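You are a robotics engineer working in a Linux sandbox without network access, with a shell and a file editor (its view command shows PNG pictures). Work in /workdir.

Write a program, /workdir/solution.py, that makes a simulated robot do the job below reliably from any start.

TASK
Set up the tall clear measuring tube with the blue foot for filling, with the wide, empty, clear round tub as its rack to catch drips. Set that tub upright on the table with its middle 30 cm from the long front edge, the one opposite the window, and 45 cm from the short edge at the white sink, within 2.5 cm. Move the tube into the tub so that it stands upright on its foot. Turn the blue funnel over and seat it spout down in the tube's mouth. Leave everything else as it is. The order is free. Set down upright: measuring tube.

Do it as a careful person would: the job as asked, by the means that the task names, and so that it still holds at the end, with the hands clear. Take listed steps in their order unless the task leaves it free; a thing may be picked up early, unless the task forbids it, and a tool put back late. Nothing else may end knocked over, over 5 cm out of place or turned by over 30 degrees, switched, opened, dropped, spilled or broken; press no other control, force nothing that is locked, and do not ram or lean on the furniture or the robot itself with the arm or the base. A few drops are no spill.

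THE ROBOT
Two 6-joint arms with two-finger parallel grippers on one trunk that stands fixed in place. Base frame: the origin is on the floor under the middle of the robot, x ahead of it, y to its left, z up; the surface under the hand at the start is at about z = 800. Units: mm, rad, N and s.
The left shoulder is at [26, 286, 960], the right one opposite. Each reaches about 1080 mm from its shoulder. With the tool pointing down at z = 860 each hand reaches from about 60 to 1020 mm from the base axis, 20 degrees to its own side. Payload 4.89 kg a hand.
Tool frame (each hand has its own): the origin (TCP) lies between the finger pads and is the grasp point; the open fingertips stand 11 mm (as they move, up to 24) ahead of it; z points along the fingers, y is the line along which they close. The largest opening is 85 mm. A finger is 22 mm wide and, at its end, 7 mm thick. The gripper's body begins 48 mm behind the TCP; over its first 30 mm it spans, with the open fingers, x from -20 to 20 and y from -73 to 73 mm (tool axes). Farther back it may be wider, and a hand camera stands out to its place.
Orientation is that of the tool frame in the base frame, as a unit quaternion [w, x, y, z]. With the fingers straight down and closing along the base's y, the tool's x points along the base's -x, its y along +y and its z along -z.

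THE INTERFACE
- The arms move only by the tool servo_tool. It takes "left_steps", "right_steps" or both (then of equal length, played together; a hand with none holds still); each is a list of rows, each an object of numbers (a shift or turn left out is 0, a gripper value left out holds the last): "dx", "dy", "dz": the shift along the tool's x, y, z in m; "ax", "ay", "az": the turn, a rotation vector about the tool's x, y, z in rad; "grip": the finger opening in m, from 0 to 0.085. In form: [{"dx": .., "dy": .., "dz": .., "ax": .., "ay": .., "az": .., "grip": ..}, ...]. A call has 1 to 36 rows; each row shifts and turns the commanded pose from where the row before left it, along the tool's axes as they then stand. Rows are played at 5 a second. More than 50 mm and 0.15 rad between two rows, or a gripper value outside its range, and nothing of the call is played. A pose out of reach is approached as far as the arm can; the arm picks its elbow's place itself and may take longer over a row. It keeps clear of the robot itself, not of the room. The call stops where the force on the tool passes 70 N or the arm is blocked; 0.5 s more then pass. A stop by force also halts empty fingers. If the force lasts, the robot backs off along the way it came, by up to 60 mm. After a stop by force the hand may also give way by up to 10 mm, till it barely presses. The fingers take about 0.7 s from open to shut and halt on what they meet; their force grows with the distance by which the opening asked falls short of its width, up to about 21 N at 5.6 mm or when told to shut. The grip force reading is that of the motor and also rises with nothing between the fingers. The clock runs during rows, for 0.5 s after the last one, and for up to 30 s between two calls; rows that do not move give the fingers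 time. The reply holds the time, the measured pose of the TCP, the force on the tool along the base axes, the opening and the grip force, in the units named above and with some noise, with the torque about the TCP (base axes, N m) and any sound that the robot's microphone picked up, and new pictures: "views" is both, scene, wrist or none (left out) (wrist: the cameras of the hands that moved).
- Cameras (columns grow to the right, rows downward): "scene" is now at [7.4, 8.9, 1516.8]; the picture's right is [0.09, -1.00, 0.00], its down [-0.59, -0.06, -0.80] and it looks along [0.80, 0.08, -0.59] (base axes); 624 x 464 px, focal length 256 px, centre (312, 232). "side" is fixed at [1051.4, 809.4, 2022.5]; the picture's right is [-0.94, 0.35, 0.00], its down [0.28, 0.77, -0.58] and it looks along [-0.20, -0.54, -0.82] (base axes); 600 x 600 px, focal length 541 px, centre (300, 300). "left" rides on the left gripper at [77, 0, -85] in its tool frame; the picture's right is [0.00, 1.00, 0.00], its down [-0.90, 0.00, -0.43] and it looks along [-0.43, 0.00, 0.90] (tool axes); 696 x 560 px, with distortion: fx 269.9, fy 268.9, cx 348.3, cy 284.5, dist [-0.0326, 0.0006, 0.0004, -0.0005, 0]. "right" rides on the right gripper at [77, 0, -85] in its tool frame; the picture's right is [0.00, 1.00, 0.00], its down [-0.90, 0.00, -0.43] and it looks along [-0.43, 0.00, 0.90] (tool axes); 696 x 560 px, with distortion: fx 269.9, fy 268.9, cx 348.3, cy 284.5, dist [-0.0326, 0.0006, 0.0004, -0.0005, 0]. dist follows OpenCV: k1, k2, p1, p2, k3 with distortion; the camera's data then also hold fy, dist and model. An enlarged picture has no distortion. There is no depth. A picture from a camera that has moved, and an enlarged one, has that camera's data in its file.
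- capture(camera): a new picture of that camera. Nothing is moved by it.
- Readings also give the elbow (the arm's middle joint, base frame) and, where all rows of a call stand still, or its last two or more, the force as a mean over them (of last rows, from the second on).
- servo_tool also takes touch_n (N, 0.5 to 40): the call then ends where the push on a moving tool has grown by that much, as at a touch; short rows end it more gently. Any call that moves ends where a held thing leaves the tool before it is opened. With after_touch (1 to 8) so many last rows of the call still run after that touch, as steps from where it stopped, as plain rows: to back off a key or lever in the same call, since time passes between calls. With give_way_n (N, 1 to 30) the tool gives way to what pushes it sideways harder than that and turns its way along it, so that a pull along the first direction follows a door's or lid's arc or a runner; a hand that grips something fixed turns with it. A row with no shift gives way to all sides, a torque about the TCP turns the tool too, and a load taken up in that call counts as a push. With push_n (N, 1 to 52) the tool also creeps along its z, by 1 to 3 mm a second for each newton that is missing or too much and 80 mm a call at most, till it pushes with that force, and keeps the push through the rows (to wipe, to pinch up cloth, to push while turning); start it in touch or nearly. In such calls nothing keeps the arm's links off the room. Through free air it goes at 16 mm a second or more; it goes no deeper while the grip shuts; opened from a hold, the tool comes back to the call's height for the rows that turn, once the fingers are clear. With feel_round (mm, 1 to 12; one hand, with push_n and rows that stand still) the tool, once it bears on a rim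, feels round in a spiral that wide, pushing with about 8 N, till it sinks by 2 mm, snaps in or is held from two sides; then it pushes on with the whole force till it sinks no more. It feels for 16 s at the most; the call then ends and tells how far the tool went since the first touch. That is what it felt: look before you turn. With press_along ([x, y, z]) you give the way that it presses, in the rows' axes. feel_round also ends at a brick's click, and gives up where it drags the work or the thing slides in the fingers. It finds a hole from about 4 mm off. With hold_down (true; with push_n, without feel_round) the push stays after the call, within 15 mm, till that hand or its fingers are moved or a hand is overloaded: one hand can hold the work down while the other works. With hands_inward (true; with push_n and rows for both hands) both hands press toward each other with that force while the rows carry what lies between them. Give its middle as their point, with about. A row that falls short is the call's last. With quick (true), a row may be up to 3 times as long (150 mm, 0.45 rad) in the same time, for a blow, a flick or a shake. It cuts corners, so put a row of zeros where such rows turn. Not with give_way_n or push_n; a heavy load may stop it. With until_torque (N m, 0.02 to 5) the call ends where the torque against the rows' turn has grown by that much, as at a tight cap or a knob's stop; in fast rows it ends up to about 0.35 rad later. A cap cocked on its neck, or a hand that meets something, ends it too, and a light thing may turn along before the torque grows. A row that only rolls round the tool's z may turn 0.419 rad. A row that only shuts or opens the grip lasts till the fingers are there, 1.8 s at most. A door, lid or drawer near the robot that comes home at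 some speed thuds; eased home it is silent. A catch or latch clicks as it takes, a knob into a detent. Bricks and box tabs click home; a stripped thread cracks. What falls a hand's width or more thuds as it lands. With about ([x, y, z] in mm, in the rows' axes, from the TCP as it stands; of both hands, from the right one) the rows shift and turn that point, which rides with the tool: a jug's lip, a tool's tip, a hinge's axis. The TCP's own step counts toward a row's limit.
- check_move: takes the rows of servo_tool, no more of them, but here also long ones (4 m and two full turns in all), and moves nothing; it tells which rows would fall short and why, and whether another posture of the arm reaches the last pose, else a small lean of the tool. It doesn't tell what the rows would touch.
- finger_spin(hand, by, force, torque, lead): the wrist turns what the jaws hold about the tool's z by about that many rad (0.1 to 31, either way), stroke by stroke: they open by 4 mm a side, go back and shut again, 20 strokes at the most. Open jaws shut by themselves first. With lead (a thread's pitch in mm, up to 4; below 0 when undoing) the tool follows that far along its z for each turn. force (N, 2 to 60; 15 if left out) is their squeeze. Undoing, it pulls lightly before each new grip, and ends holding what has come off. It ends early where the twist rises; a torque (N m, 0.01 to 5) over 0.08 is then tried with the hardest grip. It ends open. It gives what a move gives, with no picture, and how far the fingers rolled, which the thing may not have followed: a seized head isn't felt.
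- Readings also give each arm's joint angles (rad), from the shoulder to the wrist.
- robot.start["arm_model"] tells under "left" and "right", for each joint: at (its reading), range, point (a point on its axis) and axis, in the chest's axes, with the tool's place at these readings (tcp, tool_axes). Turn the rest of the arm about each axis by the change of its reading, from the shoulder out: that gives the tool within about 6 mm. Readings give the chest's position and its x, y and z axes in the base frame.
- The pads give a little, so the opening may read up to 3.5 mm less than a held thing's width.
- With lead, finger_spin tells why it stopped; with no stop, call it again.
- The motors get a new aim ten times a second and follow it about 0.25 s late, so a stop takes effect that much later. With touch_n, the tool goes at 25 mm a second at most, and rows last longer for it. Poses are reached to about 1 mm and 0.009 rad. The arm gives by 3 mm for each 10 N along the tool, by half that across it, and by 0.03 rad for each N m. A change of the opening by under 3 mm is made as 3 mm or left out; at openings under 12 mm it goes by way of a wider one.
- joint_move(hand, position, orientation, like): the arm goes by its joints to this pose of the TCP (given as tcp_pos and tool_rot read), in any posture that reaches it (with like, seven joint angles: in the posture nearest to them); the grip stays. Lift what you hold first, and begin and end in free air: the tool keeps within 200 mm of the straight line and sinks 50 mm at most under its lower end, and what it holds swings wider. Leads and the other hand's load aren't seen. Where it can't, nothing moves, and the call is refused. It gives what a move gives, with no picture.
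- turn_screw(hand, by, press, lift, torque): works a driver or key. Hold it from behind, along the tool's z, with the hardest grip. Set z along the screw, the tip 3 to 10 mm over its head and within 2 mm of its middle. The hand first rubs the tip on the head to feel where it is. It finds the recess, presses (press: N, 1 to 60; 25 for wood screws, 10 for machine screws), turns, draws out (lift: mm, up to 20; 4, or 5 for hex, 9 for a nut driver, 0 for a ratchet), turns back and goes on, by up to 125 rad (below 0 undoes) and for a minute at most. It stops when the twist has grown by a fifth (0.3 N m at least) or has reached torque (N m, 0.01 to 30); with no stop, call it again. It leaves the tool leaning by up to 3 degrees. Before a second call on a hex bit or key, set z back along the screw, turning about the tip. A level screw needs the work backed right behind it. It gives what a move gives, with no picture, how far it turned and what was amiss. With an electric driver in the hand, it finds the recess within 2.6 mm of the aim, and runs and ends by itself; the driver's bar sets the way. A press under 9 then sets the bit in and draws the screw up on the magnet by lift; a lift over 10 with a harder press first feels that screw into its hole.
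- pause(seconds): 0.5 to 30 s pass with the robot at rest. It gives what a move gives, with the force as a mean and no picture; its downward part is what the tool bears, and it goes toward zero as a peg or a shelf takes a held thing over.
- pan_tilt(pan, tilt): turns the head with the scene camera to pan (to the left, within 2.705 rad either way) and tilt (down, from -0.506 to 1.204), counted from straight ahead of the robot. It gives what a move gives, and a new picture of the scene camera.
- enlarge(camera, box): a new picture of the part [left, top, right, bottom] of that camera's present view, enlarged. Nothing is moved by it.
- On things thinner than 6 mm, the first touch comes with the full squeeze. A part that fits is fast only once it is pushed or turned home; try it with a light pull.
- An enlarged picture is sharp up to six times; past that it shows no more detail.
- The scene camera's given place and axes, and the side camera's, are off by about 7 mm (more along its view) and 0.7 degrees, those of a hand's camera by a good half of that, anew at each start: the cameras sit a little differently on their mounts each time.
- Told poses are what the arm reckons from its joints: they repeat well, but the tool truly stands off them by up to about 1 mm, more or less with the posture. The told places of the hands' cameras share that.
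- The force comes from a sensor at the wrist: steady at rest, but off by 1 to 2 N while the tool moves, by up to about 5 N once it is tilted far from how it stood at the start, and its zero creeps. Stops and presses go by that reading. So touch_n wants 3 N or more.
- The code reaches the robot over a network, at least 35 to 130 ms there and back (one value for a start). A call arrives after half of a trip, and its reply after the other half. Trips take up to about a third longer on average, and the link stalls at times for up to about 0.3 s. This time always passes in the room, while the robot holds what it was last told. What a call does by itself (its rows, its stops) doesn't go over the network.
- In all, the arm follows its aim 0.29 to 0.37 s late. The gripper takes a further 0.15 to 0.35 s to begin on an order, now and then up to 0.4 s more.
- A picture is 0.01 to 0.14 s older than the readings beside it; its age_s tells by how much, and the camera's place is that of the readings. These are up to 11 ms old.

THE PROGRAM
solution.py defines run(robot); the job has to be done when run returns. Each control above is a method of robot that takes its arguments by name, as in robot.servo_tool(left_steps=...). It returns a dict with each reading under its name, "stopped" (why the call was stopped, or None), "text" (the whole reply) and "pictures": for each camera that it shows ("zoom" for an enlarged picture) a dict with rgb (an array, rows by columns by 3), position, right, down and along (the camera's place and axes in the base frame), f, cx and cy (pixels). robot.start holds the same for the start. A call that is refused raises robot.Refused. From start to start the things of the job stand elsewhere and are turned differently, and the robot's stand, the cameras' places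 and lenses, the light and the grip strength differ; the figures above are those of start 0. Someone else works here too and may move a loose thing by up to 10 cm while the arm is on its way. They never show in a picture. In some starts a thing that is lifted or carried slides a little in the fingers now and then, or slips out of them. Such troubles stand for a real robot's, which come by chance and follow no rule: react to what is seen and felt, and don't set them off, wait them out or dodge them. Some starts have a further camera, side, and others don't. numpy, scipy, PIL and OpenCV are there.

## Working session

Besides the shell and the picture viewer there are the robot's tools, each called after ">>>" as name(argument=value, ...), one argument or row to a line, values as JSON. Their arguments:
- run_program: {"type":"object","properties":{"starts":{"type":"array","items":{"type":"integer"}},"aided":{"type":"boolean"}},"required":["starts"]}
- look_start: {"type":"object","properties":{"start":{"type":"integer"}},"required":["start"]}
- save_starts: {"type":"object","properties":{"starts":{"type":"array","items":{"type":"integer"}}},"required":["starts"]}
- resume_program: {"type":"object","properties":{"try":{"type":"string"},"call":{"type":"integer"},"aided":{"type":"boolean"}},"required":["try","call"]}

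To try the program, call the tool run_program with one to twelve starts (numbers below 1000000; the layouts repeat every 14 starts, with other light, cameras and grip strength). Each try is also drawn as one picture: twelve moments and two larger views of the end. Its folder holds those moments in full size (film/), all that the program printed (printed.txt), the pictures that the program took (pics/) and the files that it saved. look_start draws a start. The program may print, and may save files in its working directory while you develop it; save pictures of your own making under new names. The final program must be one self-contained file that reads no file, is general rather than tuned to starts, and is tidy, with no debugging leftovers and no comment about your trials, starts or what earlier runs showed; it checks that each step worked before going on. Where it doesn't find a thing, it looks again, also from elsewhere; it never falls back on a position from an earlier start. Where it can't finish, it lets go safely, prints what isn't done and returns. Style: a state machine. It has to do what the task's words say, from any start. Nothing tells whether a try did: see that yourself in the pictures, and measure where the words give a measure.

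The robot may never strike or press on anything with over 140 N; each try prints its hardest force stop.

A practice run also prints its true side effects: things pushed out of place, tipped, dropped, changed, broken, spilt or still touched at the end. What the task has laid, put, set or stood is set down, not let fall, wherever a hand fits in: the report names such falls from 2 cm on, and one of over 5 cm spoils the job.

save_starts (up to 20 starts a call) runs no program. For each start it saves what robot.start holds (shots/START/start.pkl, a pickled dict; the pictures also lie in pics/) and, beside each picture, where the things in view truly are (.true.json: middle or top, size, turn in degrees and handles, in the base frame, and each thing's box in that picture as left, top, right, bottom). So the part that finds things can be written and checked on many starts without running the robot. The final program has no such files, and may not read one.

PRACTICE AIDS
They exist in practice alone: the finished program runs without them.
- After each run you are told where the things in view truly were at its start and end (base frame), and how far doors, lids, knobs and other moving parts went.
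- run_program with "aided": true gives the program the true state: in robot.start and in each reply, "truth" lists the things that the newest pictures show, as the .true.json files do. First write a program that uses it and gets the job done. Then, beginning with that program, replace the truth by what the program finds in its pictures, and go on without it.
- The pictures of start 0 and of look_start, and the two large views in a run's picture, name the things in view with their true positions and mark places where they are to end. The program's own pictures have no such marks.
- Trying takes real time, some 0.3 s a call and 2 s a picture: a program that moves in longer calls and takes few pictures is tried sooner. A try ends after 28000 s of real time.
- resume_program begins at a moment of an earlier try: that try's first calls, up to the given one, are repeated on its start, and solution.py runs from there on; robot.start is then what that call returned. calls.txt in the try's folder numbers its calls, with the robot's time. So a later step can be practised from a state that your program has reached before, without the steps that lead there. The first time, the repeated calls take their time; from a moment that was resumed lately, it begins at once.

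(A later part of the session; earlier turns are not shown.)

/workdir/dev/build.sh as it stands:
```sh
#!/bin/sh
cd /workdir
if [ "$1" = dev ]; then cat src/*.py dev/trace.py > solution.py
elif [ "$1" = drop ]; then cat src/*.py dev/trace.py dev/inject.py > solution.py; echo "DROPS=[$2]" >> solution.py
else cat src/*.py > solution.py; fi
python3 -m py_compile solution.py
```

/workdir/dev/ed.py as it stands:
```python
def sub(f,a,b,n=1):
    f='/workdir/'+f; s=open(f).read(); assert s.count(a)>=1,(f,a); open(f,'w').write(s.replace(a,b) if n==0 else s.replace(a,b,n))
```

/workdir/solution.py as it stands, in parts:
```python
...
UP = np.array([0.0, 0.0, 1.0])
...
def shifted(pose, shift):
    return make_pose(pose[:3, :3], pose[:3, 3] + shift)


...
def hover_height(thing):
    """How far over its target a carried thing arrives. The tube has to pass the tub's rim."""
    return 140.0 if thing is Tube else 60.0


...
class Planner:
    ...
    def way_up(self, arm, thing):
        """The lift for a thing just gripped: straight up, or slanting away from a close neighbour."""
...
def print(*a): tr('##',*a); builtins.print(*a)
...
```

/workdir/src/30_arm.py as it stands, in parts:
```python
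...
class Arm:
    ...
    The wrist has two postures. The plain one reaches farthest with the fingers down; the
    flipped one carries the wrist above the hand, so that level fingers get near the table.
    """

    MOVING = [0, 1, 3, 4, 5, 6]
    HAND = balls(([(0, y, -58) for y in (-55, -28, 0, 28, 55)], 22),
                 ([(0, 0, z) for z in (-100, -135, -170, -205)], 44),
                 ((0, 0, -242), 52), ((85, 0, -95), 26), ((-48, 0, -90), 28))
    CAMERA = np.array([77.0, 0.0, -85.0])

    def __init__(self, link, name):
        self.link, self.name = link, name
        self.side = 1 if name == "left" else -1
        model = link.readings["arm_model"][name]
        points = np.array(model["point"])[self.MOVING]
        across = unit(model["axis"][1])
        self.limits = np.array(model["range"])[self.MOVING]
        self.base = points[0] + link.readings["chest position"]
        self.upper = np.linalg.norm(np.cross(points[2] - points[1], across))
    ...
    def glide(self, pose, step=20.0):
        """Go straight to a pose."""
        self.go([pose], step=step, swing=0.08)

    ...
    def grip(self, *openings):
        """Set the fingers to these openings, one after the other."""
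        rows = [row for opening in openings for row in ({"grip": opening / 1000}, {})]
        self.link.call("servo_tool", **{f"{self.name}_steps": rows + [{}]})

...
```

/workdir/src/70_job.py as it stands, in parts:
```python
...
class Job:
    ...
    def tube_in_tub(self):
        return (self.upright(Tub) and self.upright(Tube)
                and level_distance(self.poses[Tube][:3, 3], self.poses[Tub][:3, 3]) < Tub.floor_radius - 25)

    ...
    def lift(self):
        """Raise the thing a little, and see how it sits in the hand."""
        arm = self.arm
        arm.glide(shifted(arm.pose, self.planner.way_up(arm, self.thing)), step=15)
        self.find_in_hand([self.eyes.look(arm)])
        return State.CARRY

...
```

```bash
cd /workdir && sed -n 60,135p runs/024_start7/trace.txt | grep -v "fit Cup\|true goal" | sed 's/array//g; s/  */ /g' | cut -c1-180
```

```text
 fit Tube pic 27 n 1 q 0.99 seen 134 pos [ 568.1 -246.1 800. ] d [ 0.1 -0.3 0. ] tilt 0.0
 fit Tube pic 28 n 1 q 0.94 seen 164 pos [ 568.2 -246.3 800. ] d [ 0.2 -0.5 0. ] tilt 0.0
 fit Tube pic 29 n 1 q 0.81 seen 179 pos [ 568.3 -246.3 800. ] d [0.1 0. 0. ] tilt 0.0
 fit Tube pic 30 n 1 q 0.80 seen 191 pos [ 568.3 -246.4 800. ] d [ 0.1 -0. 0. ] tilt 0.0
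 fit Tube pic 31 n 1 q 0.81 seen 159 pos [ 568.4 -246.1 800. ] d [0.2 0.2 0. ] tilt 0.0
grip_tube call 82 t 144.9 ('left', False, 64.4)
 truth tube [568.0, -246.0, 925.0] yaw 159.0 tilt 0 [800.0, 1050.0]
lift_tube call 83 t 147.0 ('left', False, 29.7)
 truth tube [568.0, -246.0, 995.0] yaw 159.0 tilt 0 [870.0, 1120.0]
 held Tube pic 32 n 1 q 0.82 seen 126 lead [ 569.4 -247.7 866.5] d [ 0.7 -1.2 -3.2] turn 0.4
carry_tube call 85 t 149.1 ('left', False, 29.7)
 truth tube [828.0, -45.0, 1068.0] yaw -179.0 tilt 0 [943.0, 1193.0]
aim_tube call 86 t 152.7 ('left', False, 29.7)
 held Tube pic 34 n 2 q 0.79 seen 222 lead [827.3 -45.3 944.4] d [-1. 0.4 1.4] turn 0.2
 fit Tub pic 34 n 1 q 0.88 seen 121 pos [827.9 -44.1 800. ] d [0.4 0.4 0. ] tilt 0.0
 truth tube [827.0, -44.0, 950.0] yaw -179.0 tilt 0 [824.0, 1075.0]
 held Tube pic 36 n 2 q 0.79 seen 215 lead [827.4 -44.1 826.1] d [-0.9 0.2 1.6] turn 0.3
 fit Tub pic 36 n 1 q 0.97 seen 121 pos [827.8 -44.2 800. ] d [0.3 0.4 0. ] tilt 0.0
 truth tube [826.0, -44.0, 949.0] yaw -179.0 tilt 0 [824.0, 1074.0]
put_tube call 93 t 163.3 ('left', False, 29.7)
 stopped: stopped in row 15 (left hand): the force on the tool changed by as much as was asked; the commanded pose now lies on the row's line, as far along as the tool got [-0.8, 2
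 truth tube [827.0, -44.0, 929.0] yaw -179.0 tilt 0 [804.0, 1054.0]
 truth tube [827.0, -43.0, 929.0] yaw -179.0 tilt 0 [804.0, 1054.0]
inspect_tube call 96 t 171.0 ('left', False, 64.1)
 fit Tub pic 38 n 2 q 0.97 seen 242 pos [827.6 -44.6 800. ] d [ 0.2 -0. 0. ] tilt 0.0
 fit Tube pic 38 n 2 q 0.67 seen 274 pos [826.8 -43.9 804. ] d [-0.7 0.7 0. ] tilt 0.0
 poses [('tub', ([827.6, -44.6, 800. ]), 0), ('tube', ([826.8, -43.9, 804. ]), 0), ('funnel', ([923.5, 156.5, 800. ]), 0)] goal [828.8 -44. 800. ] cups 1
choose_tube call 101 t 179.2 None
approach_tube call 101 t 179.2 None
 fit Tube pic 39 n 1 q 0.84 seen 142 pos [827.7 -45.2 804. ] d [ 0.9 -1.3 0. ] tilt 0.0
 fit Tube pic 40 n 1 q 0.65 seen 163 pos [835.2 -47.9 804. ] d [ 8.4 -3.9 0. ] tilt 0.0
 fit Tube pic 41 n 1 q 0.80 seen 182 pos [827. -44. 804.] d [-8.2 3.8 0. ] tilt 0.0
 fit Tube pic 42 n 1 q 0.76 seen 169 pos [827. -44.1 804. ] d [-8.2 3.7 0. ] tilt 0.0
 fit Tube pic 43 n 1 q 0.78 seen 146 pos [827.9 -44.3 804. ] d [-7.3 3.6 0. ] tilt 0.0
grip_tube call 112 t 191.3 ('left', False, 64.1)
 truth tube [827.0, -44.0, 929.0] yaw -179.0 tilt 0 [804.0, 1054.0]
lift_tube call 113 t 193.3 ('left', False, 30.0)
 truth tube [801.0, -29.0, 998.0] yaw -179.0 tilt 0 [873.0, 1123.0]
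 held Tube pic 44 n 1 q 0.73 seen 113 lead [802.1 -29.3 872.6] d [-7.3 3.6 -0.7] turn 2.1
carry_tube call 115 t 195.7 ('left', False, 30.0)
 truth tub [814.0, -43.0, 846.0] yaw -22.0 tilt 0 [800.0, 892.0]
 truth tube [602.0, -120.0, 1066.0] yaw 175.0 tilt 2 [940.0, 1193.0]
aim_tube call 116 t 198.6 ('left', False, 30.0)
 held Tube pic 46 n 2 q 0.82 seen 211 lead [ 605.5 -122.2 942.9] d [-1.4 0.9 1.9] turn 1.3
 truth tube [607.0, -123.0, 943.0] yaw 175.0 tilt 1 [817.0, 1069.0]
 held Tube pic 48 n 2 q 0.86 seen 203 lead [ 609.4 -125. 818.2] d [ 0.8 0.3 -1.2] turn 0.7
 truth tube [608.0, -122.0, 945.0] yaw 175.0 tilt 0 [820.0, 1070.0]
put_tube call 123 t 209.4 ('left', False, 30.0)
 stopped: stopped in row 15 (left hand): the force on the tool changed by as much as was asked; the commanded pose now lies on the row's line, as far along as the tool got [-0.3, 2
 truth tube [608.0, -123.0, 925.0] yaw 175.0 tilt 0 [800.0, 1050.0]
inspect_tube call 126 t 217.2 ('left', False, 64.4)
 fit Tube pic 50 n 2 q 0.94 seen 282 pos [ 607.7 -123.8 800. ] d [-0.2 0.1 0. ] tilt 0.0
 poses [('tub', ([827.6, -44.6, 800. ]), 0), ('tube', ([ 607.7, -123.8, 800. ]), 0), ('funnel', ([923.5, 156.5, 800. ]), 0)] goal [883.8 -89. 800. ] cups 1
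choose_tube call 131 t 225.4 None
approach_tub call 131 t 225.4 None
 fit Tub pic 51 n 1 q 1.00 seen 121 pos [814.3 -44. 800. ] d [-13.3 0.6 0. ] tilt 0.0
## approach: the tub is not seen where it should be
recover_tub call 133 t 229.6 ('right', False, 85.1)
## recover: servo_tool was refused: 0.0851 is not a number from 0 to 0.085
recover_tub call 134 t 231.8 None
survey_tub call 135 t 233.9 None
 fit Tub pic 59 n 8 q 0.99 seen 801 pos [814. -43.9 800. ] d [-2.7 -1. 0. ] tilt 0.0
 fit Tub pic 59 n 8 q 0.99 seen 802 pos [814. -43.9 800. ] d [0. 0. 0.] tilt 0.0
 fit Tube pic 59 n 8 q 0.96 seen 604 pos [ 607.9 -123.9 800. ] d [ 3.5 -3.6 0. ] tilt 0.0
 fit Tube pic 59 n 8 q 0.96 seen 606 pos [ 607.9 -123.9 800. ] d [ 0. -0. 0.] tilt 0.0
 fit Funnel pic 59 n 8 q 0.95 seen 723 pos [923.8 156.8 800. ] d [0.7 1.9 0. ] tilt 0.0
 fit Funnel pic 59 n 8 q 0.95 seen 722 pos [923.8 156.8 800. ] d [0. 0. 0.] tilt 0.0
 fit Funnel pic 59 n 8 q 0.90 seen 721 pos [922. 155.1 800. ] d [20.7 14.4 0. ] tilt 0.0
 fit Funnel pic 59 n 8 q 0.95 seen 719 pos [924.4 157.4 800. ] d [-16.6 -22. 0. ] tilt 0.0
 poses [('tub', ([814. , -43.9, 800. ]), 0), ('tube', ([ 607.9, -123.9, 800. ]), 0), ('funnel', ([924.4, 157.4, 800. ]), 0)] goal [883.8 -89. 800. ] cups 1
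choose_tub call 154 t 269.4 None
approach_tub call 154 t 269.4 None
```

```bash
cd /workdir && cat src/40_plan.py
```

```text
# ---------------------------------------------------------------- planning

Plan = namedtuple("Plan", "arm flipped tool")
APPROACH = 115.0        # the straight way of the hand toward and away from a grip
LIFT = 70.0             # the first rise of a gripped thing
SINK = 30.0             # how far the parted fingers go down to leave the funnel in the tube
STRIP_DEPTH = 270.0     # farther than this from the front edge stand things that are no part of the job
JOINT_WEIGHTS = np.array([2, 2, 1.5, 1, 1, 0.3])


def hover_height(thing):
    """How far over its target a carried thing arrives. The tube has to pass the tub's rim."""
    return 140.0 if thing is Tube else 60.0


def way_out(tool, seating):
    """The tool's poses from a release on. Under a funnel that is seated it first sinks, then leaves level."""
    if not seating:
        return [tool, backed(tool, APPROACH)]
    sunk = shifted(tool, -SINK * UP)
    return [tool, sunk, shifted(sunk, -APPROACH * unit(tool[:3, 2] * [1, 1, 0]))]


def clear_of_table(tool):
    """The tool pose, drawn back far enough that the shut fingertips miss the table."""
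    lowest = apply(tool, box((-11, 11), (-20, 20), (25,)))[:, 2].min()
    return backed(tool, max(0.0, TABLE_Z + 3 - lowest) / max(-tool[2, 2], 0.1))


class Planner:
    """Chooses grips, viewpoints and ways that keep clear of all that is known."""

    def __init__(self, arms):
        self.arms = arms
        self.table = None
        self.poses = {}
        self.cups = []
        self.unsure = True
        self.failed_grips = []

    def obstacles(self, arm, ignore=()):
        """Balls that cover the known things and the other arm."""
        groups = [moved_balls(pose, thing.bulk) for thing, pose in self.poses.items() if thing not in ignore]
        groups += [moved_balls(pose, Cup.bulk) for pose in self.cups]
        return np.vstack(groups + [other.present_bulk for other in self.arms if other is not arm])

    def headroom(self, group):
        """The least gap over the table and over the other things, which stand toward the window.

        While it is unsure where the things are, the whole table counts as being as high as the tube.
        """
        ground = np.full(len(group), Tube.height + 10 if self.unsure else 0.0)
        if self.table:
            inward = self.table.coordinates(group[:, :3])[1] + group[:, 3]
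            ground = np.maximum(ground, np.interp(inward, [400, 430, 560], [0, 90, 280]))
        return float((group[:, 2] - group[:, 3] - ground - TABLE_Z).min())

    def clearance(self, arm, q, obstacles, load=None):
        parts = list(arm.bulk(q, arm.opening)) + ([] if load is None else [moved_balls(arm.forward(q)[0], load)])
        group = np.vstack(parts)
        return min(self.headroom(group), gap_between(group, obstacles))

    def strain(self, arm, flipped, poses, opening, obstacles):
        """The cost of going straight through these tool poses, or None if that can't be done."""
        qs = [arm.solve(pose, flipped) for pose in poses]
        if any(q is None for q in qs) or np.abs(np.diff(qs, axis=0)).max(initial=0) > 1.5:
            return None
        gap = np.inf
        for q in qs:
            body, fingers = arm.bulk(q, opening)
            gap = min(gap, self.headroom(body), gap_between(np.vstack([body, fingers]), obstacles))
        if gap < 4:
            return None
        qs = np.array(qs)
        return (max(0, 40 - gap) / 20 + 3 * max(0, 0.9 - qs[:, 2].min()) + 2 * max(0, qs[:, 2].max() - 2.3)
                + 0.4 * np.abs(np.abs(qs[:, 4]) - np.pi / 2).max() ** 2 + 0.08 * np.abs(qs[:, 5]).max())

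    def put_cost(self, arm, flipped, thing, tool, seating):
        """The cost of letting go of a thing at this tool pose, or None if that can't be done."""
        obstacles = self.obstacles(arm, (thing, Tube) if seating else (thing,))
        way = [shifted(tool, UP * hover_height(thing))] + way_out(tool, seating)
        return self.strain(arm, flipped, way, thing.opening, obstacles)

    def best_put(self, arm, flipped, thing, in_hand, target):
        """The cheapest tool pose that brings a held thing to the target, at any turn about its axis."""
        tools = [spun(target, angle) @ np.linalg.inv(in_hand) for angle in HEADINGS]
        options = [(self.put_cost(arm, flipped, thing, tool, seating=target[2, 2] < 0), tool) for tool in tools]
        return min((option for option in options if option[0] is not None),
                   key=lambda option: option[0], default=(None, None))

    def grips(self, thing):
        """The tool poses that could hold a thing as it lies now, with their costs."""
        pose = self.poses[thing]
        for grasp, cost in thing.grasps():
            tool = clear_of_table(pose @ grasp)
            if np.linalg.norm(tool[:3, 3] - apply(pose, grasp[:3, 3])) < 13:
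                lever = level_distance(tool[:3, 3], apply(pose, thing.middle))
                failures = sum(np.linalg.norm(tool[:3, 3] - other[:3, 3]) < 45
                               and np.linalg.norm(turn_between(tool, other)) < rad(25)
                               for other in self.failed_grips)
                in_clutter = max(0.0, self.table.coordinates(tool[:3, 3])[1] - STRIP_DEPTH)
                yield tool, cost + lever / 25 + 4 * abs(tool[2, 1]) + 1.5 * failures + in_clutter / 60

    def best_grip(self, thing, target):
        """The arm, wrist posture and tool pose with which to take a thing to its target, or None."""
        pose, grips, options = self.poses[thing], list(self.grips(thing)), []
        for arm, flipped in itertools.product(self.arms, (False, True)):
            obstacles = self.obstacles(arm, (thing,))
            for tool, cost in grips:
                way = [backed(tool, APPROACH), tool, shifted(tool, UP * LIFT)]
                strain = self.strain(arm, flipped, way, thing.opening, obstacles)
                if strain is not None:
                    options.append((cost + strain + 0.7 * (flipped != arm.flipped), Plan(arm, flipped, tool)))
        best, least, puts = None, np.inf, {}
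        for cost, plan in sorted(options, key=lambda option: option[0]):
            if cost >= least:
                break
            in_hand = np.linalg.inv(plan.tool) @ pose
            kind = (plan.arm, plan.flipped, tuple(in_hand[:3, 2:].round(1).ravel()))
            if kind not in puts:
                puts[kind] = self.best_put(plan.arm, plan.flipped, thing, in_hand, target)[0]
            if puts[kind] is not None and cost + puts[kind] < least:
                best, least = plan, cost + puts[kind]
        return best

    def way_up(self, arm, thing):
        """The lift for a thing just gripped: straight up, or slanting away from a close neighbour."""
        load, obstacles = moved_balls(self.poses[thing], thing.bulk), self.obstacles(arm, (thing,))

        def merit(lift):
            swept = np.vstack([load + np.append(share * lift, 0) for share in (0.25, 0.5, 0.75, 1)])
            return min(gap_between(swept, obstacles), 8) - 0.05 * np.linalg.norm(lift[:2])

        lifts = [LIFT * UP + aside * level(heading) for aside in (0, 15, 30) for heading in HEADINGS[::3]]
        return max(lifts, key=merit)

    def strip(self):
        """Places on the strip along the front edge, where only the job's own things stand."""
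        along, inward = np.meshgrid(np.arange(150, 1000, 20.0), np.arange(90, STRIP_DEPTH - 70, 20.0))
        return self.table.point(along.ravel(), inward.ravel())

    def free_spots(self, thing):
        """Upright poses with room around them and away from the tub's place, the best and nearest first."""
        spots = self.strip()
        taken = [self.table.goal] + [pose[:3, 3] for pose in self.cups]
        taken += [apply(pose, other.middle) for other, pose in self.poses.items() if other is not thing]
        room = cdist(spots[:, :2], np.array(taken)[:, :2]).min(axis=1)
        way = np.linalg.norm(spots - self.poses[thing][:3, 3], axis=1)
        return [axis_pose(spots[i]) for i in np.argsort(0.1 * way - np.minimum(room, 230)) if room[i] > 150]

    def way_nearer(self, arm):
        """A free shift along the table that brings the tub well nearer to the arm, or None."""
        pose, obstacles = self.poses[Tub], self.obstacles(arm, (Tub,))
        gain = level_distance(pose[:3, 3], arm.base) - np.linalg.norm((self.strip() - arm.base)[:, :2], axis=1)
        shifts = self.strip() - pose[:3, 3]
        merit = np.minimum(gain, 170) - 0.3 * np.linalg.norm(shifts, axis=1)
        for shift in shifts[np.argsort(-merit)][:np.count_nonzero(merit > 25)]:
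            steps = np.outer(np.linspace(0.2, 1, 5), shift)
            swept = np.vstack([moved_balls(shifted(pose, step), Tub.bulk) for step in steps])
            way = [shifted(arm.pose, step) for step in steps] + [backed(shifted(arm.pose, shift), APPROACH)]
            if (gap_between(swept, obstacles) > 35
                    and self.strain(arm, arm.flipped, way, Tub.opening, obstacles) is not None):
                return shift
        return None

    def best_view(self, arm, point, pitch, distance, heading=None, keep_off=()):
        """A tool pose near the wish from which the hand's camera sees the point past the fingers."""
        if heading is None:
            heading = np.arctan2(*(point - arm.base)[1::-1])
        obstacles, options = np.vstack([self.obstacles(arm), *keep_off]), []
        for swing, dip, farther in itertools.product(rad(np.arange(-60, 61, 15)), rad([0, -12, 12, -25, 25]),
                                                     (0, 70, 150, 300)):
            axes = tool_axes(heading + swing, pitch + dip, arm.flipped)
            tool = make_pose(axes, point - (distance + farther) * axes[:, 2] - axes @ arm.CAMERA)
            q = arm.solve(tool, arm.flipped)
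            if q is not None and self.clearance(arm, q, obstacles) > 30:
                strain = self.strain(arm, arm.flipped, [tool], arm.opening, obstacles)
                options.append((strain + 1.5 * abs(swing) + 1.5 * abs(dip) + farther / 150, tool))
        if not options:
            raise Trouble(f"the {arm.name} hand finds no place to look from")
        return min(options, key=lambda option: option[0])[1]

    def travel(self, arm, tool, flipped=None, held=None, in_hand=None):
        """Go through free air to a tool pose, by the shortest of a few ways that is clear."""
        if flipped is not None and flipped != arm.flipped:
            self.travel(arm, arm.home(arm.flipped))
            arm.flip()
        start, end = arm.joints, arm.solve(tool, arm.flipped)
        if end is None:
            raise Trouble(f"the {arm.name} arm can't reach where it should go")
        if np.abs(end - start).max() < 0.01:
            return
        obstacles = self.obstacles(arm, (held,))
        load = None if held is None else moved_balls(in_hand, held.bulk)

        def clearance(q):
            return self.clearance(arm, q, obstacles, load)

        def beside(pose):
            ways = [shifted(pose, UP * rise) for rise in (40, 70, 110, 160, 260)]
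            ways += [shifted(backed(pose, back), UP * rise) for back in (80, 160) for rise in (0, 120, 240)]
            return [[]] + [[q] for q in (arm.solve(way, arm.flipped) for way in ways) if q is not None]

        home = arm.solve(arm.home(arm.flipped), arm.flipped)
        halfway = arm.forward((start + end) / 2)[0]
        middles = [[], [home]] + (beside(halfway)[1:] if held else [])
        routes = [np.array([start] + first + middle + last + [end])
                  for first in beside(arm.pose) for middle in middles for last in beside(tool)]
        routes.sort(key=lambda route: np.linalg.norm(np.diff(route, axis=0) * JOINT_WEIGHTS, axis=1).sum())
        at_start, at_end = clearance(start) - 3, clearance(end) - 3
        for margin, route in itertools.product((40, 20, 8), routes):
            qs = np.vstack([np.linspace(a, b, int(np.abs(b - a).max() / 0.05) + 2)[1:]
                            for a, b in zip(route, route[1:])])
            if all(clearance(q) >= min(margin, at_start + 80 * np.abs(q - start).max(),
                                       at_end + 80 * np.abs(q - end).max()) for q in qs):
                arm.go([arm.forward(q)[0] for q in qs[:-1]] + [tool], step=45 if held is None else 32)
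                return
        raise Trouble(f"no clear way for the {arm.name} arm")

    def go_home(self, arm):
        self.travel(arm, arm.home(arm.flipped))

    def withdraw(self, arm, thing):
        """Draw an empty hand back from a thing that may be anywhere near it, and then up."""
        obstacles = self.obstacles(arm, (thing,))
        for part, back in itertools.product((1, 0.7, 0.4), (APPROACH, APPROACH / 2, 0)):
            first = backed(arm.pose, back)
            second = shifted(first, UP * part * max(0.0, TABLE_Z + Tube.height + 90 - first[2, 3]))
            way = [first] + [shifted(first, share * (second[:3, 3] - first[:3, 3])) for share in (0.3, 0.6, 1)]
            if self.strain(arm, arm.flipped, way, arm.opening, obstacles) is not None:
                arm.glide(first)
                arm.glide(second, step=35)
                return
```

```bash
cd /workdir && cat src/*.py dev/trace.py > /tmp/base.py && diff /tmp/base.py solution.py; cp solution.py /tmp/offset_build.py
```

```text
1559a1560,1566
> OFF=[np.array([-55.,45.,0])]
> Table.goal=property(lambda s:s.point(450,300)+OFF[0])
> _c=Job.choose
> def choose(s):
>     if s.tube_in_tub(): OFF[0]=np.zeros(3)
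>     return _c(s)
> Job.choose=choose
```

```bash
cd /workdir && cat src/50_view.py src/55_table.py src/60_fit.py
```

```text
# ---------------------------------------------------------------- pictures

def gripper_parts(opening):
    """Corner points, in the tool frame, of convex parts that cover the gripper."""
    half = opening / 2
    tip = 25 - 12 * (opening / 85) ** 2
    parts = [box((-24, 24), (-44, 44), (-80, -46))]
    for side in (-1, 1):
        joint = box((-17, 17), (side * half, side * (half + 27)), (tip - 58, tip - 40))
        parts.append(box((-12, 12), (side * half, side * (half + 13)), (tip - 44, tip)))
        parts.append(np.vstack([joint, box((-20, 20), (side * 7, side * 22), (-72, -52))]))
        parts.append(np.vstack([joint, box((-17, 17), (side * 30, side * (56 + half / 2.4)), (-90, -62))]))
    return parts


def fill_hull(mask, pixels, value=1):
    hull = cv2.convexHull(np.round(np.clip(pixels, -4000, 4000) * 16).astype(np.int32))
    cv2.fillConvexPoly(mask, hull, value, cv2.LINE_8, 4)


def blur(image, sigma):
    return cv2.GaussianBlur(image, (0, 0), sigma)


class View:
    """One picture with its camera, and the part of it that the robot leaves free."""

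    def __init__(self, picture, camera, tool=None, opening=85.0, others=()):
        self.camera, self.tool, self.opening, self.others = camera, tool, opening, others
        self.centre = np.array([picture["cx"], picture["cy"]], float)
        self.focal = np.array([picture["f"], picture.get("fy", picture["f"])], float)
        self.rgb = np.ascontiguousarray(picture["rgb"])
        if picture.get("dist") is not None:
            matrix = np.array([[self.focal[0], 0, self.centre[0] - 0.5],
                               [0, self.focal[1], self.centre[1] - 0.5], [0, 0, 1]])
            self.rgb = cv2.undistort(self.rgb, matrix, np.array(picture["dist"], float))
        axes = np.column_stack([picture[key] for key in ("right", "down", "along")])
        self.told = make_pose(Rotation.from_matrix(axes).as_matrix(), picture["position"])
        self.cast = np.zeros(3, np.float32)
        self.place(np.zeros(6))
        self.mask(14)

    def place(self, mount):
        """Correct the camera's told place by a shift and a turn in its own axes."""
        self.pose = self.told @ make_pose(turn(mount[3:]), mount[:3])
        self.position = self.pose[:3, 3]

    def mask(self, margin):
        """Mark what the own gripper and the other arm leave free, with a margin in pixels."""
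        hidden = np.zeros(self.rgb.shape[:2], np.uint8)
        if self.tool is not None:
            for part in gripper_parts(self.opening):
                fill_hull(hidden, self.project(apply(self.tool, part)))
        for ball in self.others:
            if self.depth(ball[:3]) > 2 * ball[3]:
                fill_hull(hidden, self.project(ball[:3] + ring(1.2 * ball[3], 0, 12) @ self.pose[:3, :3].T))
        hidden[[0, -1]] = hidden[:, [0, -1]] = 1
        self.free = 1 - cv2.dilate(hidden, np.ones((2 * margin + 1,) * 2, np.uint8)).astype(np.float32)

    def depth(self, points):
        return (np.asarray(points) - self.position) @ self.pose[:3, 2]

    def project(self, points):
        local = (np.asarray(points) - self.position) @ self.pose[:3, :3]
        return local[..., :2] / np.maximum(local[..., 2:], 5.0) * self.focal + self.centre - 0.5

    def rays(self, pixels):
        local = (np.asarray(pixels) + 0.5 - self.centre) / self.focal
        return np.concatenate([local, np.ones_like(local[..., :1])], -1) @ self.pose[:3, :3].T

    def on_table(self, pixels):
        rays = self.rays(pixels)
        return self.position + rays * (TABLE_Z - self.position[2]) / np.minimum(rays[..., 2:], -1e-3)

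    def sample(self, image, points):
        """The image's values where these points show, and zero outside it."""
        pixels = self.project(points).astype(np.float32)
        pixels[self.depth(points) < 5] = -9
        values = cv2.remap(image, pixels.reshape(-1, pixels.shape[-2], 2), None, cv2.INTER_LINEAR)
        return values.reshape(pixels.shape[:-1] + image.shape[2:])

    @cached_property
    def log_colour(self):
        return np.log(self.rgb.astype(np.float32) + 8)

    @cached_property
    def cues(self):
        """Pictures of how blue or red each pixel is, how near to the grey of clear plastic, and how much
        paler than its surroundings."""
        colour = blur(self.log_colour, 0.7) - self.cast
        colour -= np.median(colour[::4, ::4][self.free[::4, ::4] > 0])
        red, green, blue = np.moveaxis(colour, -1, 0)
        off_hue = np.maximum(np.abs(green - red - 0.46 * (blue - red)) - 0.03, 0)
        blueness = blue - red - 2 * off_hue + 0.2 * np.clip(blue, -0.3, 0.5)
        blueness *= np.clip((250 - self.rgb[..., 0].astype(np.float32)) / 50, 0, 1)
        light = colour.min(-1)
        pale = cv2.morphologyEx(light, cv2.MORPH_TOPHAT, np.ones((25, 25), np.uint8))
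        blueness = np.clip((blueness - 0.15) / 0.6, 0, 1)
        return {"blue": blueness, "deep blue": blueness - 0.4 * np.clip(light, -1.5, 0.6),
                "red": np.clip((red - green - 0.35) / 0.4, 0, 1), "milky": -np.abs(light - 0.4),
                "pale": np.clip(pale / 0.35, 0, 1)}


# ---------------------------------------------------------------- the table and the cameras' mounts

CELL = 2.5
GRID = np.stack(np.broadcast_arrays(*np.meshgrid(np.arange(190, 1400, CELL), np.arange(-700, 700, CELL)),
                                    TABLE_Z), -1)


def top_view(view):
    """The picture's fine pattern as laid on the table's plane, and where it is seen well."""
    colour = view.sample(view.log_colour, GRID)
    steep = np.linalg.norm(GRID - view.position, axis=-1) < 2.1 * (view.position[2] - TABLE_Z)
    return blur(colour, 0.8) - blur(colour, 5), (view.sample(view.free, GRID) > 0.99) & steep


def match_patches(first, second, reach, half=12):
    """Places of patches in one top view, their shifts in the other, and how sharply those are fixed."""
    (pattern, seen), (other, seen_too) = first, second
    size = half + reach
    usable = cv2.erode((seen & seen_too).astype(np.uint8), np.ones((2 * size + 1,) * 2, np.uint8), borderValue=0)
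    for row, column in np.argwhere(usable[::18, ::18]) * 18:
        scores = cv2.matchTemplate(other[row - size:row + size + 1, column - size:column + size + 1],
                                   pattern[row - half:row + half + 1, column - half:column + half + 1],
                                   cv2.TM_CCOEFF_NORMED)
        _, best, _, (x, y) = cv2.minMaxLoc(scores)
        if best < 0.72 or not (0 < x < 2 * reach and 0 < y < 2 * reach):
            continue
        s = scores[y - 1:y + 2, x - 1:x + 2]
        mixed = (s[0, 2] + s[2, 0] - s[0, 0] - s[2, 2]) / 4
        bend = np.array([[2 * best - s[1, 0] - s[1, 2], mixed], [mixed, 2 * best - s[0, 1] - s[2, 1]]])
        if np.linalg.eigvalsh(bend)[0] > 0.006:
            slope = [(s[1, 2] - s[1, 0]) / 2, (s[2, 1] - s[0, 1]) / 2]
            shift = np.linalg.solve(bend, slope) + [x - reach, y - reach]
            yield GRID[row, column], np.append(shift * CELL, 0), np.linalg.cholesky(bend / (1.05 - best)).T


def calibrate(views):
    """Find how each camera sits on its mount, so that all views agree on the table's pattern."""
    cameras = sorted({view.camera for view in views})
    spread = np.tile([4.0] * 3 + [0.008] * 3, len(cameras))

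    def place(values):
        mounts = dict(zip(cameras, (values * spread).reshape(-1, 6)))
        for view in views:
            view.place(mounts[view.camera])
        return mounts

    def misfits(values):
        place(values)
        gaps = [np.einsum("nij,nj->ni", weights, (a.on_table(in_a) - b.on_table(in_b))[:, :2]).ravel()
                for a, b, in_a, in_b, weights in pairs]
        return np.concatenate(gaps + [0.3 * values])

    values = np.zeros(len(spread))
    for reach, scales in ((15, (6, 2)), (4, (1, 0.5))):
        place(values)
        tops = [top_view(view) for view in views]
        pairs = []
        for (a, top_a), (b, top_b) in itertools.combinations(zip(views, tops), 2):
            found = list(match_patches(top_a, top_b, reach))
            if found and np.linalg.norm(a.position - b.position) > 50:
                points, shifts, weights = map(np.array, zip(*found))
                pairs.append((a, b, a.project(points), b.project(points + shifts), weights))
        if sum(len(pair[2]) for pair in pairs) < 60:
            raise Trouble("too little of the table's pattern is in view")
        for scale in scales:
            values = least_squares(misfits, values, loss="cauchy", f_scale=scale).x
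    return place(values)


def rough_table(views):
    """The right-angled wedge, its corner toward the robot, in which the views agree best."""
    total = own = count = 0
    for view in views:
        pattern, seen = top_view(view)
        pattern *= (seen / np.sqrt(blur((pattern ** 2).sum(-1), 2) + 1e-4))[..., None]
        total, own, count = total + pattern, own + (pattern ** 2).sum(-1), count + seen
    agreement = ((total ** 2).sum(-1) - own) / np.maximum(count * (count - 1), 1)
    votes = blur((agreement - 0.25) * np.clip(count - 1, 0, 3), 1.5)[::2, ::2].ravel()
    points, options = GRID[::2, ::2].reshape(-1, 3), []
    for heading in rad(np.arange(0, 90, 0.5)):
        origin = Table((0, 0), heading)
        cells = np.round(np.array(origin.coordinates(points)) / 6).astype(int)
        low = cells.min(axis=1)
        sums = np.zeros(cells.max(axis=1) - low + 1)
        np.add.at(sums, tuple(cells - low[:, None]), votes)
        sums = sums[::-1, ::-1].cumsum(0).cumsum(1)[::-1, ::-1]
        corner = origin.point(*(np.unravel_index(sums.argmax(), sums.shape) + low - 0.5) * 6)
        options.append((sums.max(), Table(corner, heading)))
    return max(options, key=lambda option: option[0])[1]


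def find_table(views):
    """The table's corner and edges, from the step in colour at its outline.

    The edges are rounded, so the outline lies a little under the top. The table's cover hangs
    over the front edge and stands out from it.
    """
    rough, drop, overhang = rough_table(views), 10 * UP, 6.0
    lengths, offsets = np.arange(20, 900, 5.0), np.arange(-60, 61.0)
    strips = []
    for axis in (0, 1):
        grid = np.meshgrid(offsets, lengths)
        points = rough.point(grid[axis], grid[1 - axis]) - drop
        strip = np.zeros(points.shape[:2], np.float32)
        for view in views:
            if rough.coordinates(view.position)[axis] > -30:
                colour = blur(view.sample(view.log_colour, points), 1.5)
                gleam = cv2.morphologyEx(colour.mean(-1), cv2.MORPH_TOPHAT, np.ones((1, 21), np.uint8))
                usable = ((view.sample(view.free, points) > 0.99) & (cv2.dilate(gleam, np.ones((1, 21))) < 0.12)
                          & (np.linalg.norm(points - view.position, axis=-1) < 750))
                step = np.linalg.norm(np.gradient(colour, axis=1), axis=-1)
                strip += usable * (step / (step + 0.04) - 0.2)
        strips.append(strip)
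    options = []
    for slope in np.arange(-0.07, 0.07, 0.001):
        score, shifts = 0, []
        for strip, sign in zip(strips, (1, -1)):
            columns = np.round(np.arange(len(offsets)) + sign * slope * (lengths[:, None] - 300)).astype(int)
            sums = np.take_along_axis(strip, np.clip(columns, 0, len(offsets) - 1), 1).sum(0)
            score += sums.max()
            shifts.append(offsets[sums.argmax()] - sign * slope * 300)
        options.append((score, Table(rough.point(shifts[0], shifts[1] + overhang), rough.heading + slope)))
    return max(options, key=lambda option: option[0])[1]


# ---------------------------------------------------------------- finding the things

Fit = namedtuple("Fit", "pose quality seen")
ON_TABLE = np.array([30, 30, 0, 0, 0, 0.3])
FREE = np.array([15, 15, 15, 0.15, 0.15, 0.15])


def outline(thing, pose, view):
    """For each part: its cue, points on its outline in this view, and their outward directions."""
    parts = [(cue, apply(pose, points)) for cue, points in thing.parts]
    hulls = [(cue, points[cv2.convexHull(view.project(points).astype(np.float32), returnPoints=False).ravel()])
             for cue, points in parts if view.depth(points).min() > 15]
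    for cue, hull in hulls:
        hull = np.vstack([hull, hull[:1]])
        corners = view.project(hull)
        sides = np.diff(corners, axis=0)
        marks = np.concatenate([[0], np.cumsum(np.linalg.norm(sides, axis=1))])
        spots = np.linspace(0, marks[-1], int(marks[-1] / np.clip(marks[-1] / 120, 2.5, 8)) + 1, endpoint=False)
        i = np.searchsorted(marks, spots, "right") - 1
        part = (spots - marks[i]) / (marks[i + 1] - marks[i])
        nearness = np.column_stack([(1 - part) / view.depth(hull[i]), part / view.depth(hull[i + 1])])
        points = (nearness[:, :1] * hull[i] + nearness[:, 1:] * hull[i + 1]) / nearness.sum(1, keepdims=True)
        normals = sides[i, ::-1] * [1, -1] / (marks[i + 1] - marks[i])[:, None]
        keep = np.ones(len(points), bool)
        for _, other in hulls:
            polygon = view.project(other).astype(np.float32)
            keep &= [cv2.pointPolygonTest(polygon, pixel.tolist(), False) < 0
                     for pixel in view.project(points) + 2 * normals]
        yield cue, points[keep], normals[keep]


def edges(thing, pose, view, reach):
    """Outline points in sight, their outward directions, the offset and strength of the edge near each,
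    and how well an edge could show there against what lies behind."""
    for cue, points, normals in outline(thing, pose, view):
        seen = view.sample(view.free, points[None])[0] > 0.99 if len(points) else []
        if not np.any(seen):
            continue
        points, normals = points[seen], normals[seen]
        spans = np.clip(reach * view.focal[0] / view.depth(points), 1.5, 30)
        offsets = np.linspace(-1, 1, 25) * spans[:, None]
        pixels = view.project(points)[:, None] + offsets[..., None] * normals[:, None]
        inner, outer = (cv2.remap(view.cues[cue], (pixels + side * normals[:, None]).astype(np.float32), None,
                                  cv2.INTER_LINEAR, borderMode=cv2.BORDER_REPLICATE) for side in (-1.5, 1.5))
        steps = (inner - outer) / {"deep blue": 0.5, "milky": 0.15}[cue]
        best = np.argmax(steps * np.exp(-np.linspace(-1, 1, 25) ** 2), axis=1)[:, None]
        contrast = np.clip(-outer[:, 18:].mean(1) / 0.35, 0.15, 1) if cue == "milky" else np.ones(len(points))
        yield (points, normals, np.take_along_axis(offsets, best, 1)[:, 0],
               np.clip(np.take_along_axis(steps, best, 1)[:, 0], 0, 1), contrast)


def fit(thing, pose, views, spread, frame=None, reaches=(10, 6, 4, 3, 2)):
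    """Move a pose till the thing's outline lies on edges in all views.

    spread tells how freely it may shift along and turn about the axes of frame. The quality is the
    mean strength of the edges at the end, and seen is the number of outline points in sight.
    """
    frame = make_pose(position=pose[:3, 3]) if frame is None else frame
    total = np.zeros(6)
    for reach in reaches:
        found = []
        for view in views:
            for points, normals, offsets, strengths, contrasts in edges(thing, pose, view, reach):
                zoom = view.focal[0] / view.depth(points)
                outward = normals @ view.pose[:3, :2].T
                slant = (outward * (points - view.position)).sum(1) / view.depth(points)
                push = (outward - np.outer(slant, view.pose[:3, 2])) * zoom[:, None]
                rows = np.hstack([push @ frame[:3, :3], np.cross(points - frame[:3, 3], push) @ frame[:3, :3]])
                found.append((rows, offsets, strengths, contrasts, np.hypot(0.8, 0.3 * reach * zoom)))
        if not found:
            return Fit(pose, 0.0, 0)
        rows, offsets, strengths, contrasts, scales = map(np.concatenate, zip(*found))
        rows, step = rows * spread, np.zeros(6)
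        for _ in range(6):
            weights = 0.2 * contrasts * strengths ** 2 / (scales ** 2 + (offsets - rows @ step) ** 2)
            step = np.linalg.solve(rows.T * weights @ rows + np.eye(6), rows.T * weights @ offsets - total)
        total += step
        twist = step * spread
        pose = frame @ make_pose(turn(twist[3:]), twist[:3]) @ np.linalg.inv(frame) @ pose
    close = np.abs(offsets - rows @ step) < 1.5 * scales
    return Fit(pose, float(np.average(strengths * close, weights=contrasts)), len(strengths))


def fit_held(thing, pose, views, tool):
    """Fit a thing between the fingers, where it can slide along its axis and swing about the pinch."""
    x = unit(np.cross(tool[:3, 1], pose[:3, 2]))
    frame = make_pose(np.column_stack([x, np.cross(pose[:3, 2], x), pose[:3, 2]]), tool[:3, 3])
    spread = np.array([2.5, 1.5, 10, thing.sag, 0.25, 0.05])
    found = fit(thing, pose, views, spread, frame)
    if found.seen < 50:     # too little is in sight to tell a swing
        spread[3:] = 0.02
        found = fit(thing, pose, views, spread, frame)
    if found.quality >= 0.7:
        return found
    swings = [axis * angle for axis in np.eye(3)[spread[3:] > 0.1] for angle in rad([-8, 8, -18, 18, -32, 32])]
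    changes = [make_pose(turn(swing), UP * slide) for swing in swings for slide in (0, -15, 15)]
    changes += [make_pose(position=UP * slide) for slide in range(-60, 61, 15)]
    starts = [frame @ change @ np.linalg.inv(frame) @ pose for change in changes]
    best = max((fit(thing, start, views, spread, frame) for start in starts),
               key=lambda one: one.quality * min(1, one.seen / max(found.seen, 1)))
    return best if best.quality > found.quality + 0.15 else found


def likeness(thing, pose, views):
    """How well the cues agree with the thing's marks at this pose."""
    score = 0.0
    for cue, points, weight in thing.marks:
        points = apply(pose, points)[None]
        total = sum(view.sample(view.cues[cue] * view.free, points).sum() for view in views)
        score += weight * total / (1 + sum(view.sample(view.free, points).sum() for view in views))
    return score


class Search:
    """Looks for things all over the table, in cells that hold the mean of each cue over the views."""

    SIZE = 5.0

    def __init__(self, views, table):
        self.views, self.layers = views, {}
        self.table = table
        self.grid = table.point(*np.meshgrid(np.arange(-150, 1400, self.SIZE), np.arange(-150, 750, self.SIZE),
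                                             indexing="ij"))

    def layer(self, cue, height):
        """The cells of one cue, so many cells over the table."""
        if (cue, height) not in self.layers:
            points = self.grid + UP * height * self.SIZE
            total = count = 0
            for view in self.views:
                both = view.sample(np.dstack([view.cues[cue] * view.free, view.free]), points)
                total, count = total + both[..., 0], count + both[..., 1]
            self.layers[cue, height] = total / (count + 0.2 * len(self.views))
        return self.layers[cue, height]

    def likely(self, thing, tilt, height, count=3):
        """The poses of this tilt in which the thing's marks agree best with the cells."""
        headings = HEADINGS if tilt % 180 else HEADINGS[:1]
        rests = [make_pose(turn(UP * heading) @ turn([0, rad(tilt), 0]), UP * height) for heading in headings]
        scores = np.zeros((len(rests),) + self.grid.shape[:2], np.float32)
        into_cells = np.column_stack([self.table.along, self.table.inward, UP]) / self.SIZE
        for score, rest in zip(scores, rests):
            for cue, points, weight in thing.marks:
                for along, inward, up in np.round(apply(rest, points) @ into_cells).astype(int):
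                    cells = np.roll(self.layer(cue, max(up, 0)), (-along, -inward), (0, 1))
                    score += cells * (weight / len(points))
        scores[:, np.min(self.table.coordinates(self.grid), axis=0) < -40] = -9
        for _ in range(count):
            rest, along, inward = np.unravel_index(scores.argmax(), scores.shape)
            yield shifted(rests[rest], self.grid[along, inward])
            near = np.linalg.norm(self.grid - self.grid[along, inward], axis=-1) < 40
            scores[np.ix_((rest + np.arange(-2, 3)) % len(rests), *map(np.unique, np.nonzero(near)))] = -9

    def fits(self, thing, rests, spread):
        """The fits that begin at the likely poses and end where the marks still speak for the thing."""
        found = [fit(thing, pose, self.views, spread) for rest in rests for pose in self.likely(thing, *rest)]
        return [one for one in found if likeness(thing, one.pose, self.views) > 0.25]
```

```bash
cd /workdir && cp -r src dev/src_v4 && python3 - <<'EOF'
exec(open('dev/ed.py').read())
sub('src/30_arm.py','''        rows = [row for opening in openings for row in ({"grip": opening / 1000}, {})]
''','''        rows = [row for opening in openings for row in ({"grip": min(opening, self.WIDEST) / 1000}, {})]
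''')
sub('src/30_arm.py','''    CAMERA = np.array([77.0, 0.0, -85.0])
''','''    CAMERA = np.array([77.0, 0.0, -85.0])
    WIDEST = 85.0
''')
sub('src/70_job.py','''        """Raise the thing a little, and see how it sits in the hand."""
        arm = self.arm
        arm.glide(shifted(arm.pose, self.planner.way_up(arm, self.thing)), step=15)
''','''        """Raise the thing a little, or out of the tub if it stands there, and see how it sits in the hand."""
        thing, arm = self.thing, self.arm
        in_tub = thing is Tube and self.tube_in_tub()
        rise = UP * hover_height(Tube) if in_tub else self.planner.way_up(arm, thing)
        arm.glide(shifted(arm.pose, rise), step=15)
''')
EOF
python3 -c "print(85.0/1000 <= 0.085, 85.0/1000)"
dev/build.sh dev && tail -7 /tmp/offset_build.py >> solution.py && python3 -m py_compile solution.py && tail -9 solution.py && diff -r dev/src_v4 src
```

```text
True 0.085
        pickle.dump(LOG,open('log.pkl','wb')); pickle.dump(j.eyes.mounts,open('mounts.pkl','wb')); pickle.dump(j.eyes.casts,open('casts.pkl','wb'))
        tr('END t',j.link.readings['time_s'],'cpu',time.process_time())
OFF=[np.array([-55.,45.,0])]
Table.goal=property(lambda s:s.point(450,300)+OFF[0])
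_c=Job.choose
def choose(s):
    if s.tube_in_tub(): OFF[0]=np.zeros(3)
    return _c(s)
Job.choose=choose
diff -r dev/src_v4/30_arm.py src/30_arm.py
36a37
>     WIDEST = 85.0
181c182
<         rows = [row for opening in openings for row in ({"grip": opening / 1000}, {})]
---
>         rows = [row for opening in openings for row in ({"grip": min(opening, self.WIDEST) / 1000}, {})]
diff -r dev/src_v4/70_job.py src/70_job.py
319,321c319,323
<         """Raise the thing a little, and see how it sits in the hand."""
<         arm = self.arm
<         arm.glide(shifted(arm.pose, self.planner.way_up(arm, self.thing)), step=15)
---
>         """Raise the thing a little, or out of the tub if it stands there, and see how it sits in the hand."""
>         thing, arm = self.thing, self.arm
>         in_tub = thing is Tube and self.tube_in_tub()
>         rise = UP * hover_height(Tube) if in_tub else self.planner.way_up(arm, thing)
>         arm.glide(shifted(arm.pose, rise), step=15)
```

>>> run_program(
  starts=[7,3,10,12],
  aided=true,
)

```text
start 7: the program ran to its end; ended at 387 s after 226 calls; force stops 0; side effects: none; picture: runs/025_start7/film.png
truly, at the start (base frame, mm): clean dye tub middle [1079.0, 290.0, 846.0], turned 32.0 degrees; mixing area top [1174.0, -127.0, 800.0], turned -135.0 degrees; measuring cylinder middle [568.0, -245.0, 925.0], turned 159.0 degrees; funnel middle [916.0, 151.0, 862.0], turned -141.0 degrees
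truly, at the end (base frame, mm): clean dye tub middle [884.0, -88.0, 846.0], turned -38.0 degrees; mixing area top [1174.0, -127.0, 800.0], turned -135.0 degrees; measuring cylinder middle [883.0, -87.0, 929.0], turned 166.0 degrees; funnel middle [885.0, -78.0, 1060.0], turned 77.0 degrees
truly, parts that move: kettle lid turns from 0 (shut) to 82 (open) degrees: -0 at the start, -0 to -0 on the way, -0 at the end; kitchen scale tare button slides from 0 (shut) to 2 (open) mm: -0 at the start, -0 to -0 on the way, -0 at the end; plant sprayer trigger turns from 0 (shut) to 20 (open) degrees: -0 at the start, -0 to -0 on the way, -0 at the end; kettle switch turns from 0 (shut) to 14 (open) degrees: 0 at the start, 0 to 0 on the way, 0 at the end
Done: the tub is at its place, with the tube in it and the funnel seated.

start 3: the program ran to its end; ended at 534 s after 298 calls; force stops 0; side effects: none; picture: runs/025_start3/film.png
truly, at the start (base frame, mm): clean dye tub middle [968.0, 381.0, 846.0], turned 16.0 degrees; mixing area top [1068.0, -163.0, 800.0], turned -135.0 degrees; measuring cylinder middle [444.0, -198.0, 925.0], turned 159.0 degrees; funnel middle [677.0, 47.0, 862.0], turned 39.0 degrees
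truly, at the end (base frame, mm): clean dye tub middle [770.0, -128.0, 846.0], turned 56.0 degrees; mixing area top [1068.0, -163.0, 800.0], turned -135.0 degrees; measuring cylinder middle [768.0, -129.0, 929.0], turned 169.0 degrees; funnel middle [758.0, -128.0, 1060.0], turned 175.0 degrees
truly, parts that move: kitchen scale tare button slides from 0 (shut) to 2 (open) mm: -0 at the start, -0 to -0 on the way, -0 at the end; kettle lid turns from 0 (shut) to 82 (open) degrees: -0 at the start, -0 to -0 on the way, -0 at the end; plant sprayer trigger turns from 0 (shut) to 20 (open) degrees: -0 at the start, -0 to -0 on the way, -0 at the end
approach: the tub is not seen where it should be
aim: the funnel has turned in the hand
aim: the funnel has turned in the hand
carry: the funnel can't be set down as it sits in the hand
Done: the tub is at its place, with the tube in it and the funnel seated.

start 10: the program ran to its end; ended at 331 s after 204 calls; force stops 0; side effects: none; picture: runs/025_start10/film.png
truly, at the start (base frame, mm): clean dye tub middle [779.0, -8.0, 846.0], turned 4.0 degrees; mixing area top [1032.0, -127.0, 800.0], turned -135.0 degrees; measuring cylinder middle [542.0, -109.0, 925.0], turned -38.0 degrees; funnel middle [590.0, 85.0, 862.0], turned 56.0 degrees
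truly, at the end (base frame, mm): clean dye tub middle [740.0, -89.0, 846.0], turned 8.0 degrees; mixing area top [1032.0, -127.0, 800.0], turned -135.0 degrees; measuring cylinder middle [740.0, -88.0, 929.0], turned -35.0 degrees; funnel middle [735.0, -80.0, 1060.0], turned 125.0 degrees
truly, parts that move: kitchen scale tare button slides from 0 (shut) to 2 (open) mm: -0 at the start, -0 to -0 on the way, -0 at the end; kettle lid turns from 0 (shut) to 82 (open) degrees: -0 at the start, -0 to -0 on the way, -0 at the end; plant sprayer trigger turns from 0 (shut) to 20 (open) degrees: -0 at the start, -0 to -0 on the way, -0 at the end
Done: the tub is at its place, with the tube in it and the funnel seated.

start 12: the program ran to its end; ended at 333 s after 203 calls; force stops 0; side effects: none; picture: runs/025_start12/film.png
truly, at the start (base frame, mm): clean dye tub middle [1018.0, 318.0, 846.0], turned -75.0 degrees; mixing area top [1103.0, -127.0, 800.0], turned -135.0 degrees; measuring cylinder middle [511.0, -239.0, 925.0], turned -158.0 degrees; funnel middle [744.0, 164.0, 862.0], turned -147.0 degrees
truly, at the end (base frame, mm): clean dye tub middle [810.0, -90.0, 846.0], turned -149.0 degrees; mixing area top [1103.0, -127.0, 800.0], turned -135.0 degrees; measuring cylinder middle [809.0, -91.0, 929.0], turned -163.0 degrees; funnel middle [818.0, -86.0, 1061.0], turned 27.0 degrees
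truly, parts that move: kitchen scale tare button slides from 0 (shut) to 2 (open) mm: -0 at the start, -0 to -0 on the way, -0 at the end; kettle lid turns from 0 (shut) to 82 (open) degrees: -0 at the start, -0 to -0 on the way, -0 at the end; plant sprayer trigger turns from 0 (shut) to 20 (open) degrees: -0 at the start, -0 to -0 on the way, -0 at the end; kettle switch turns from 0 (shut) to 14 (open) degrees: 0 at the start, 0 to 0 on the way, 0 at the end
Done: the tub is at its place, with the tube in it and the funnel seated.
```

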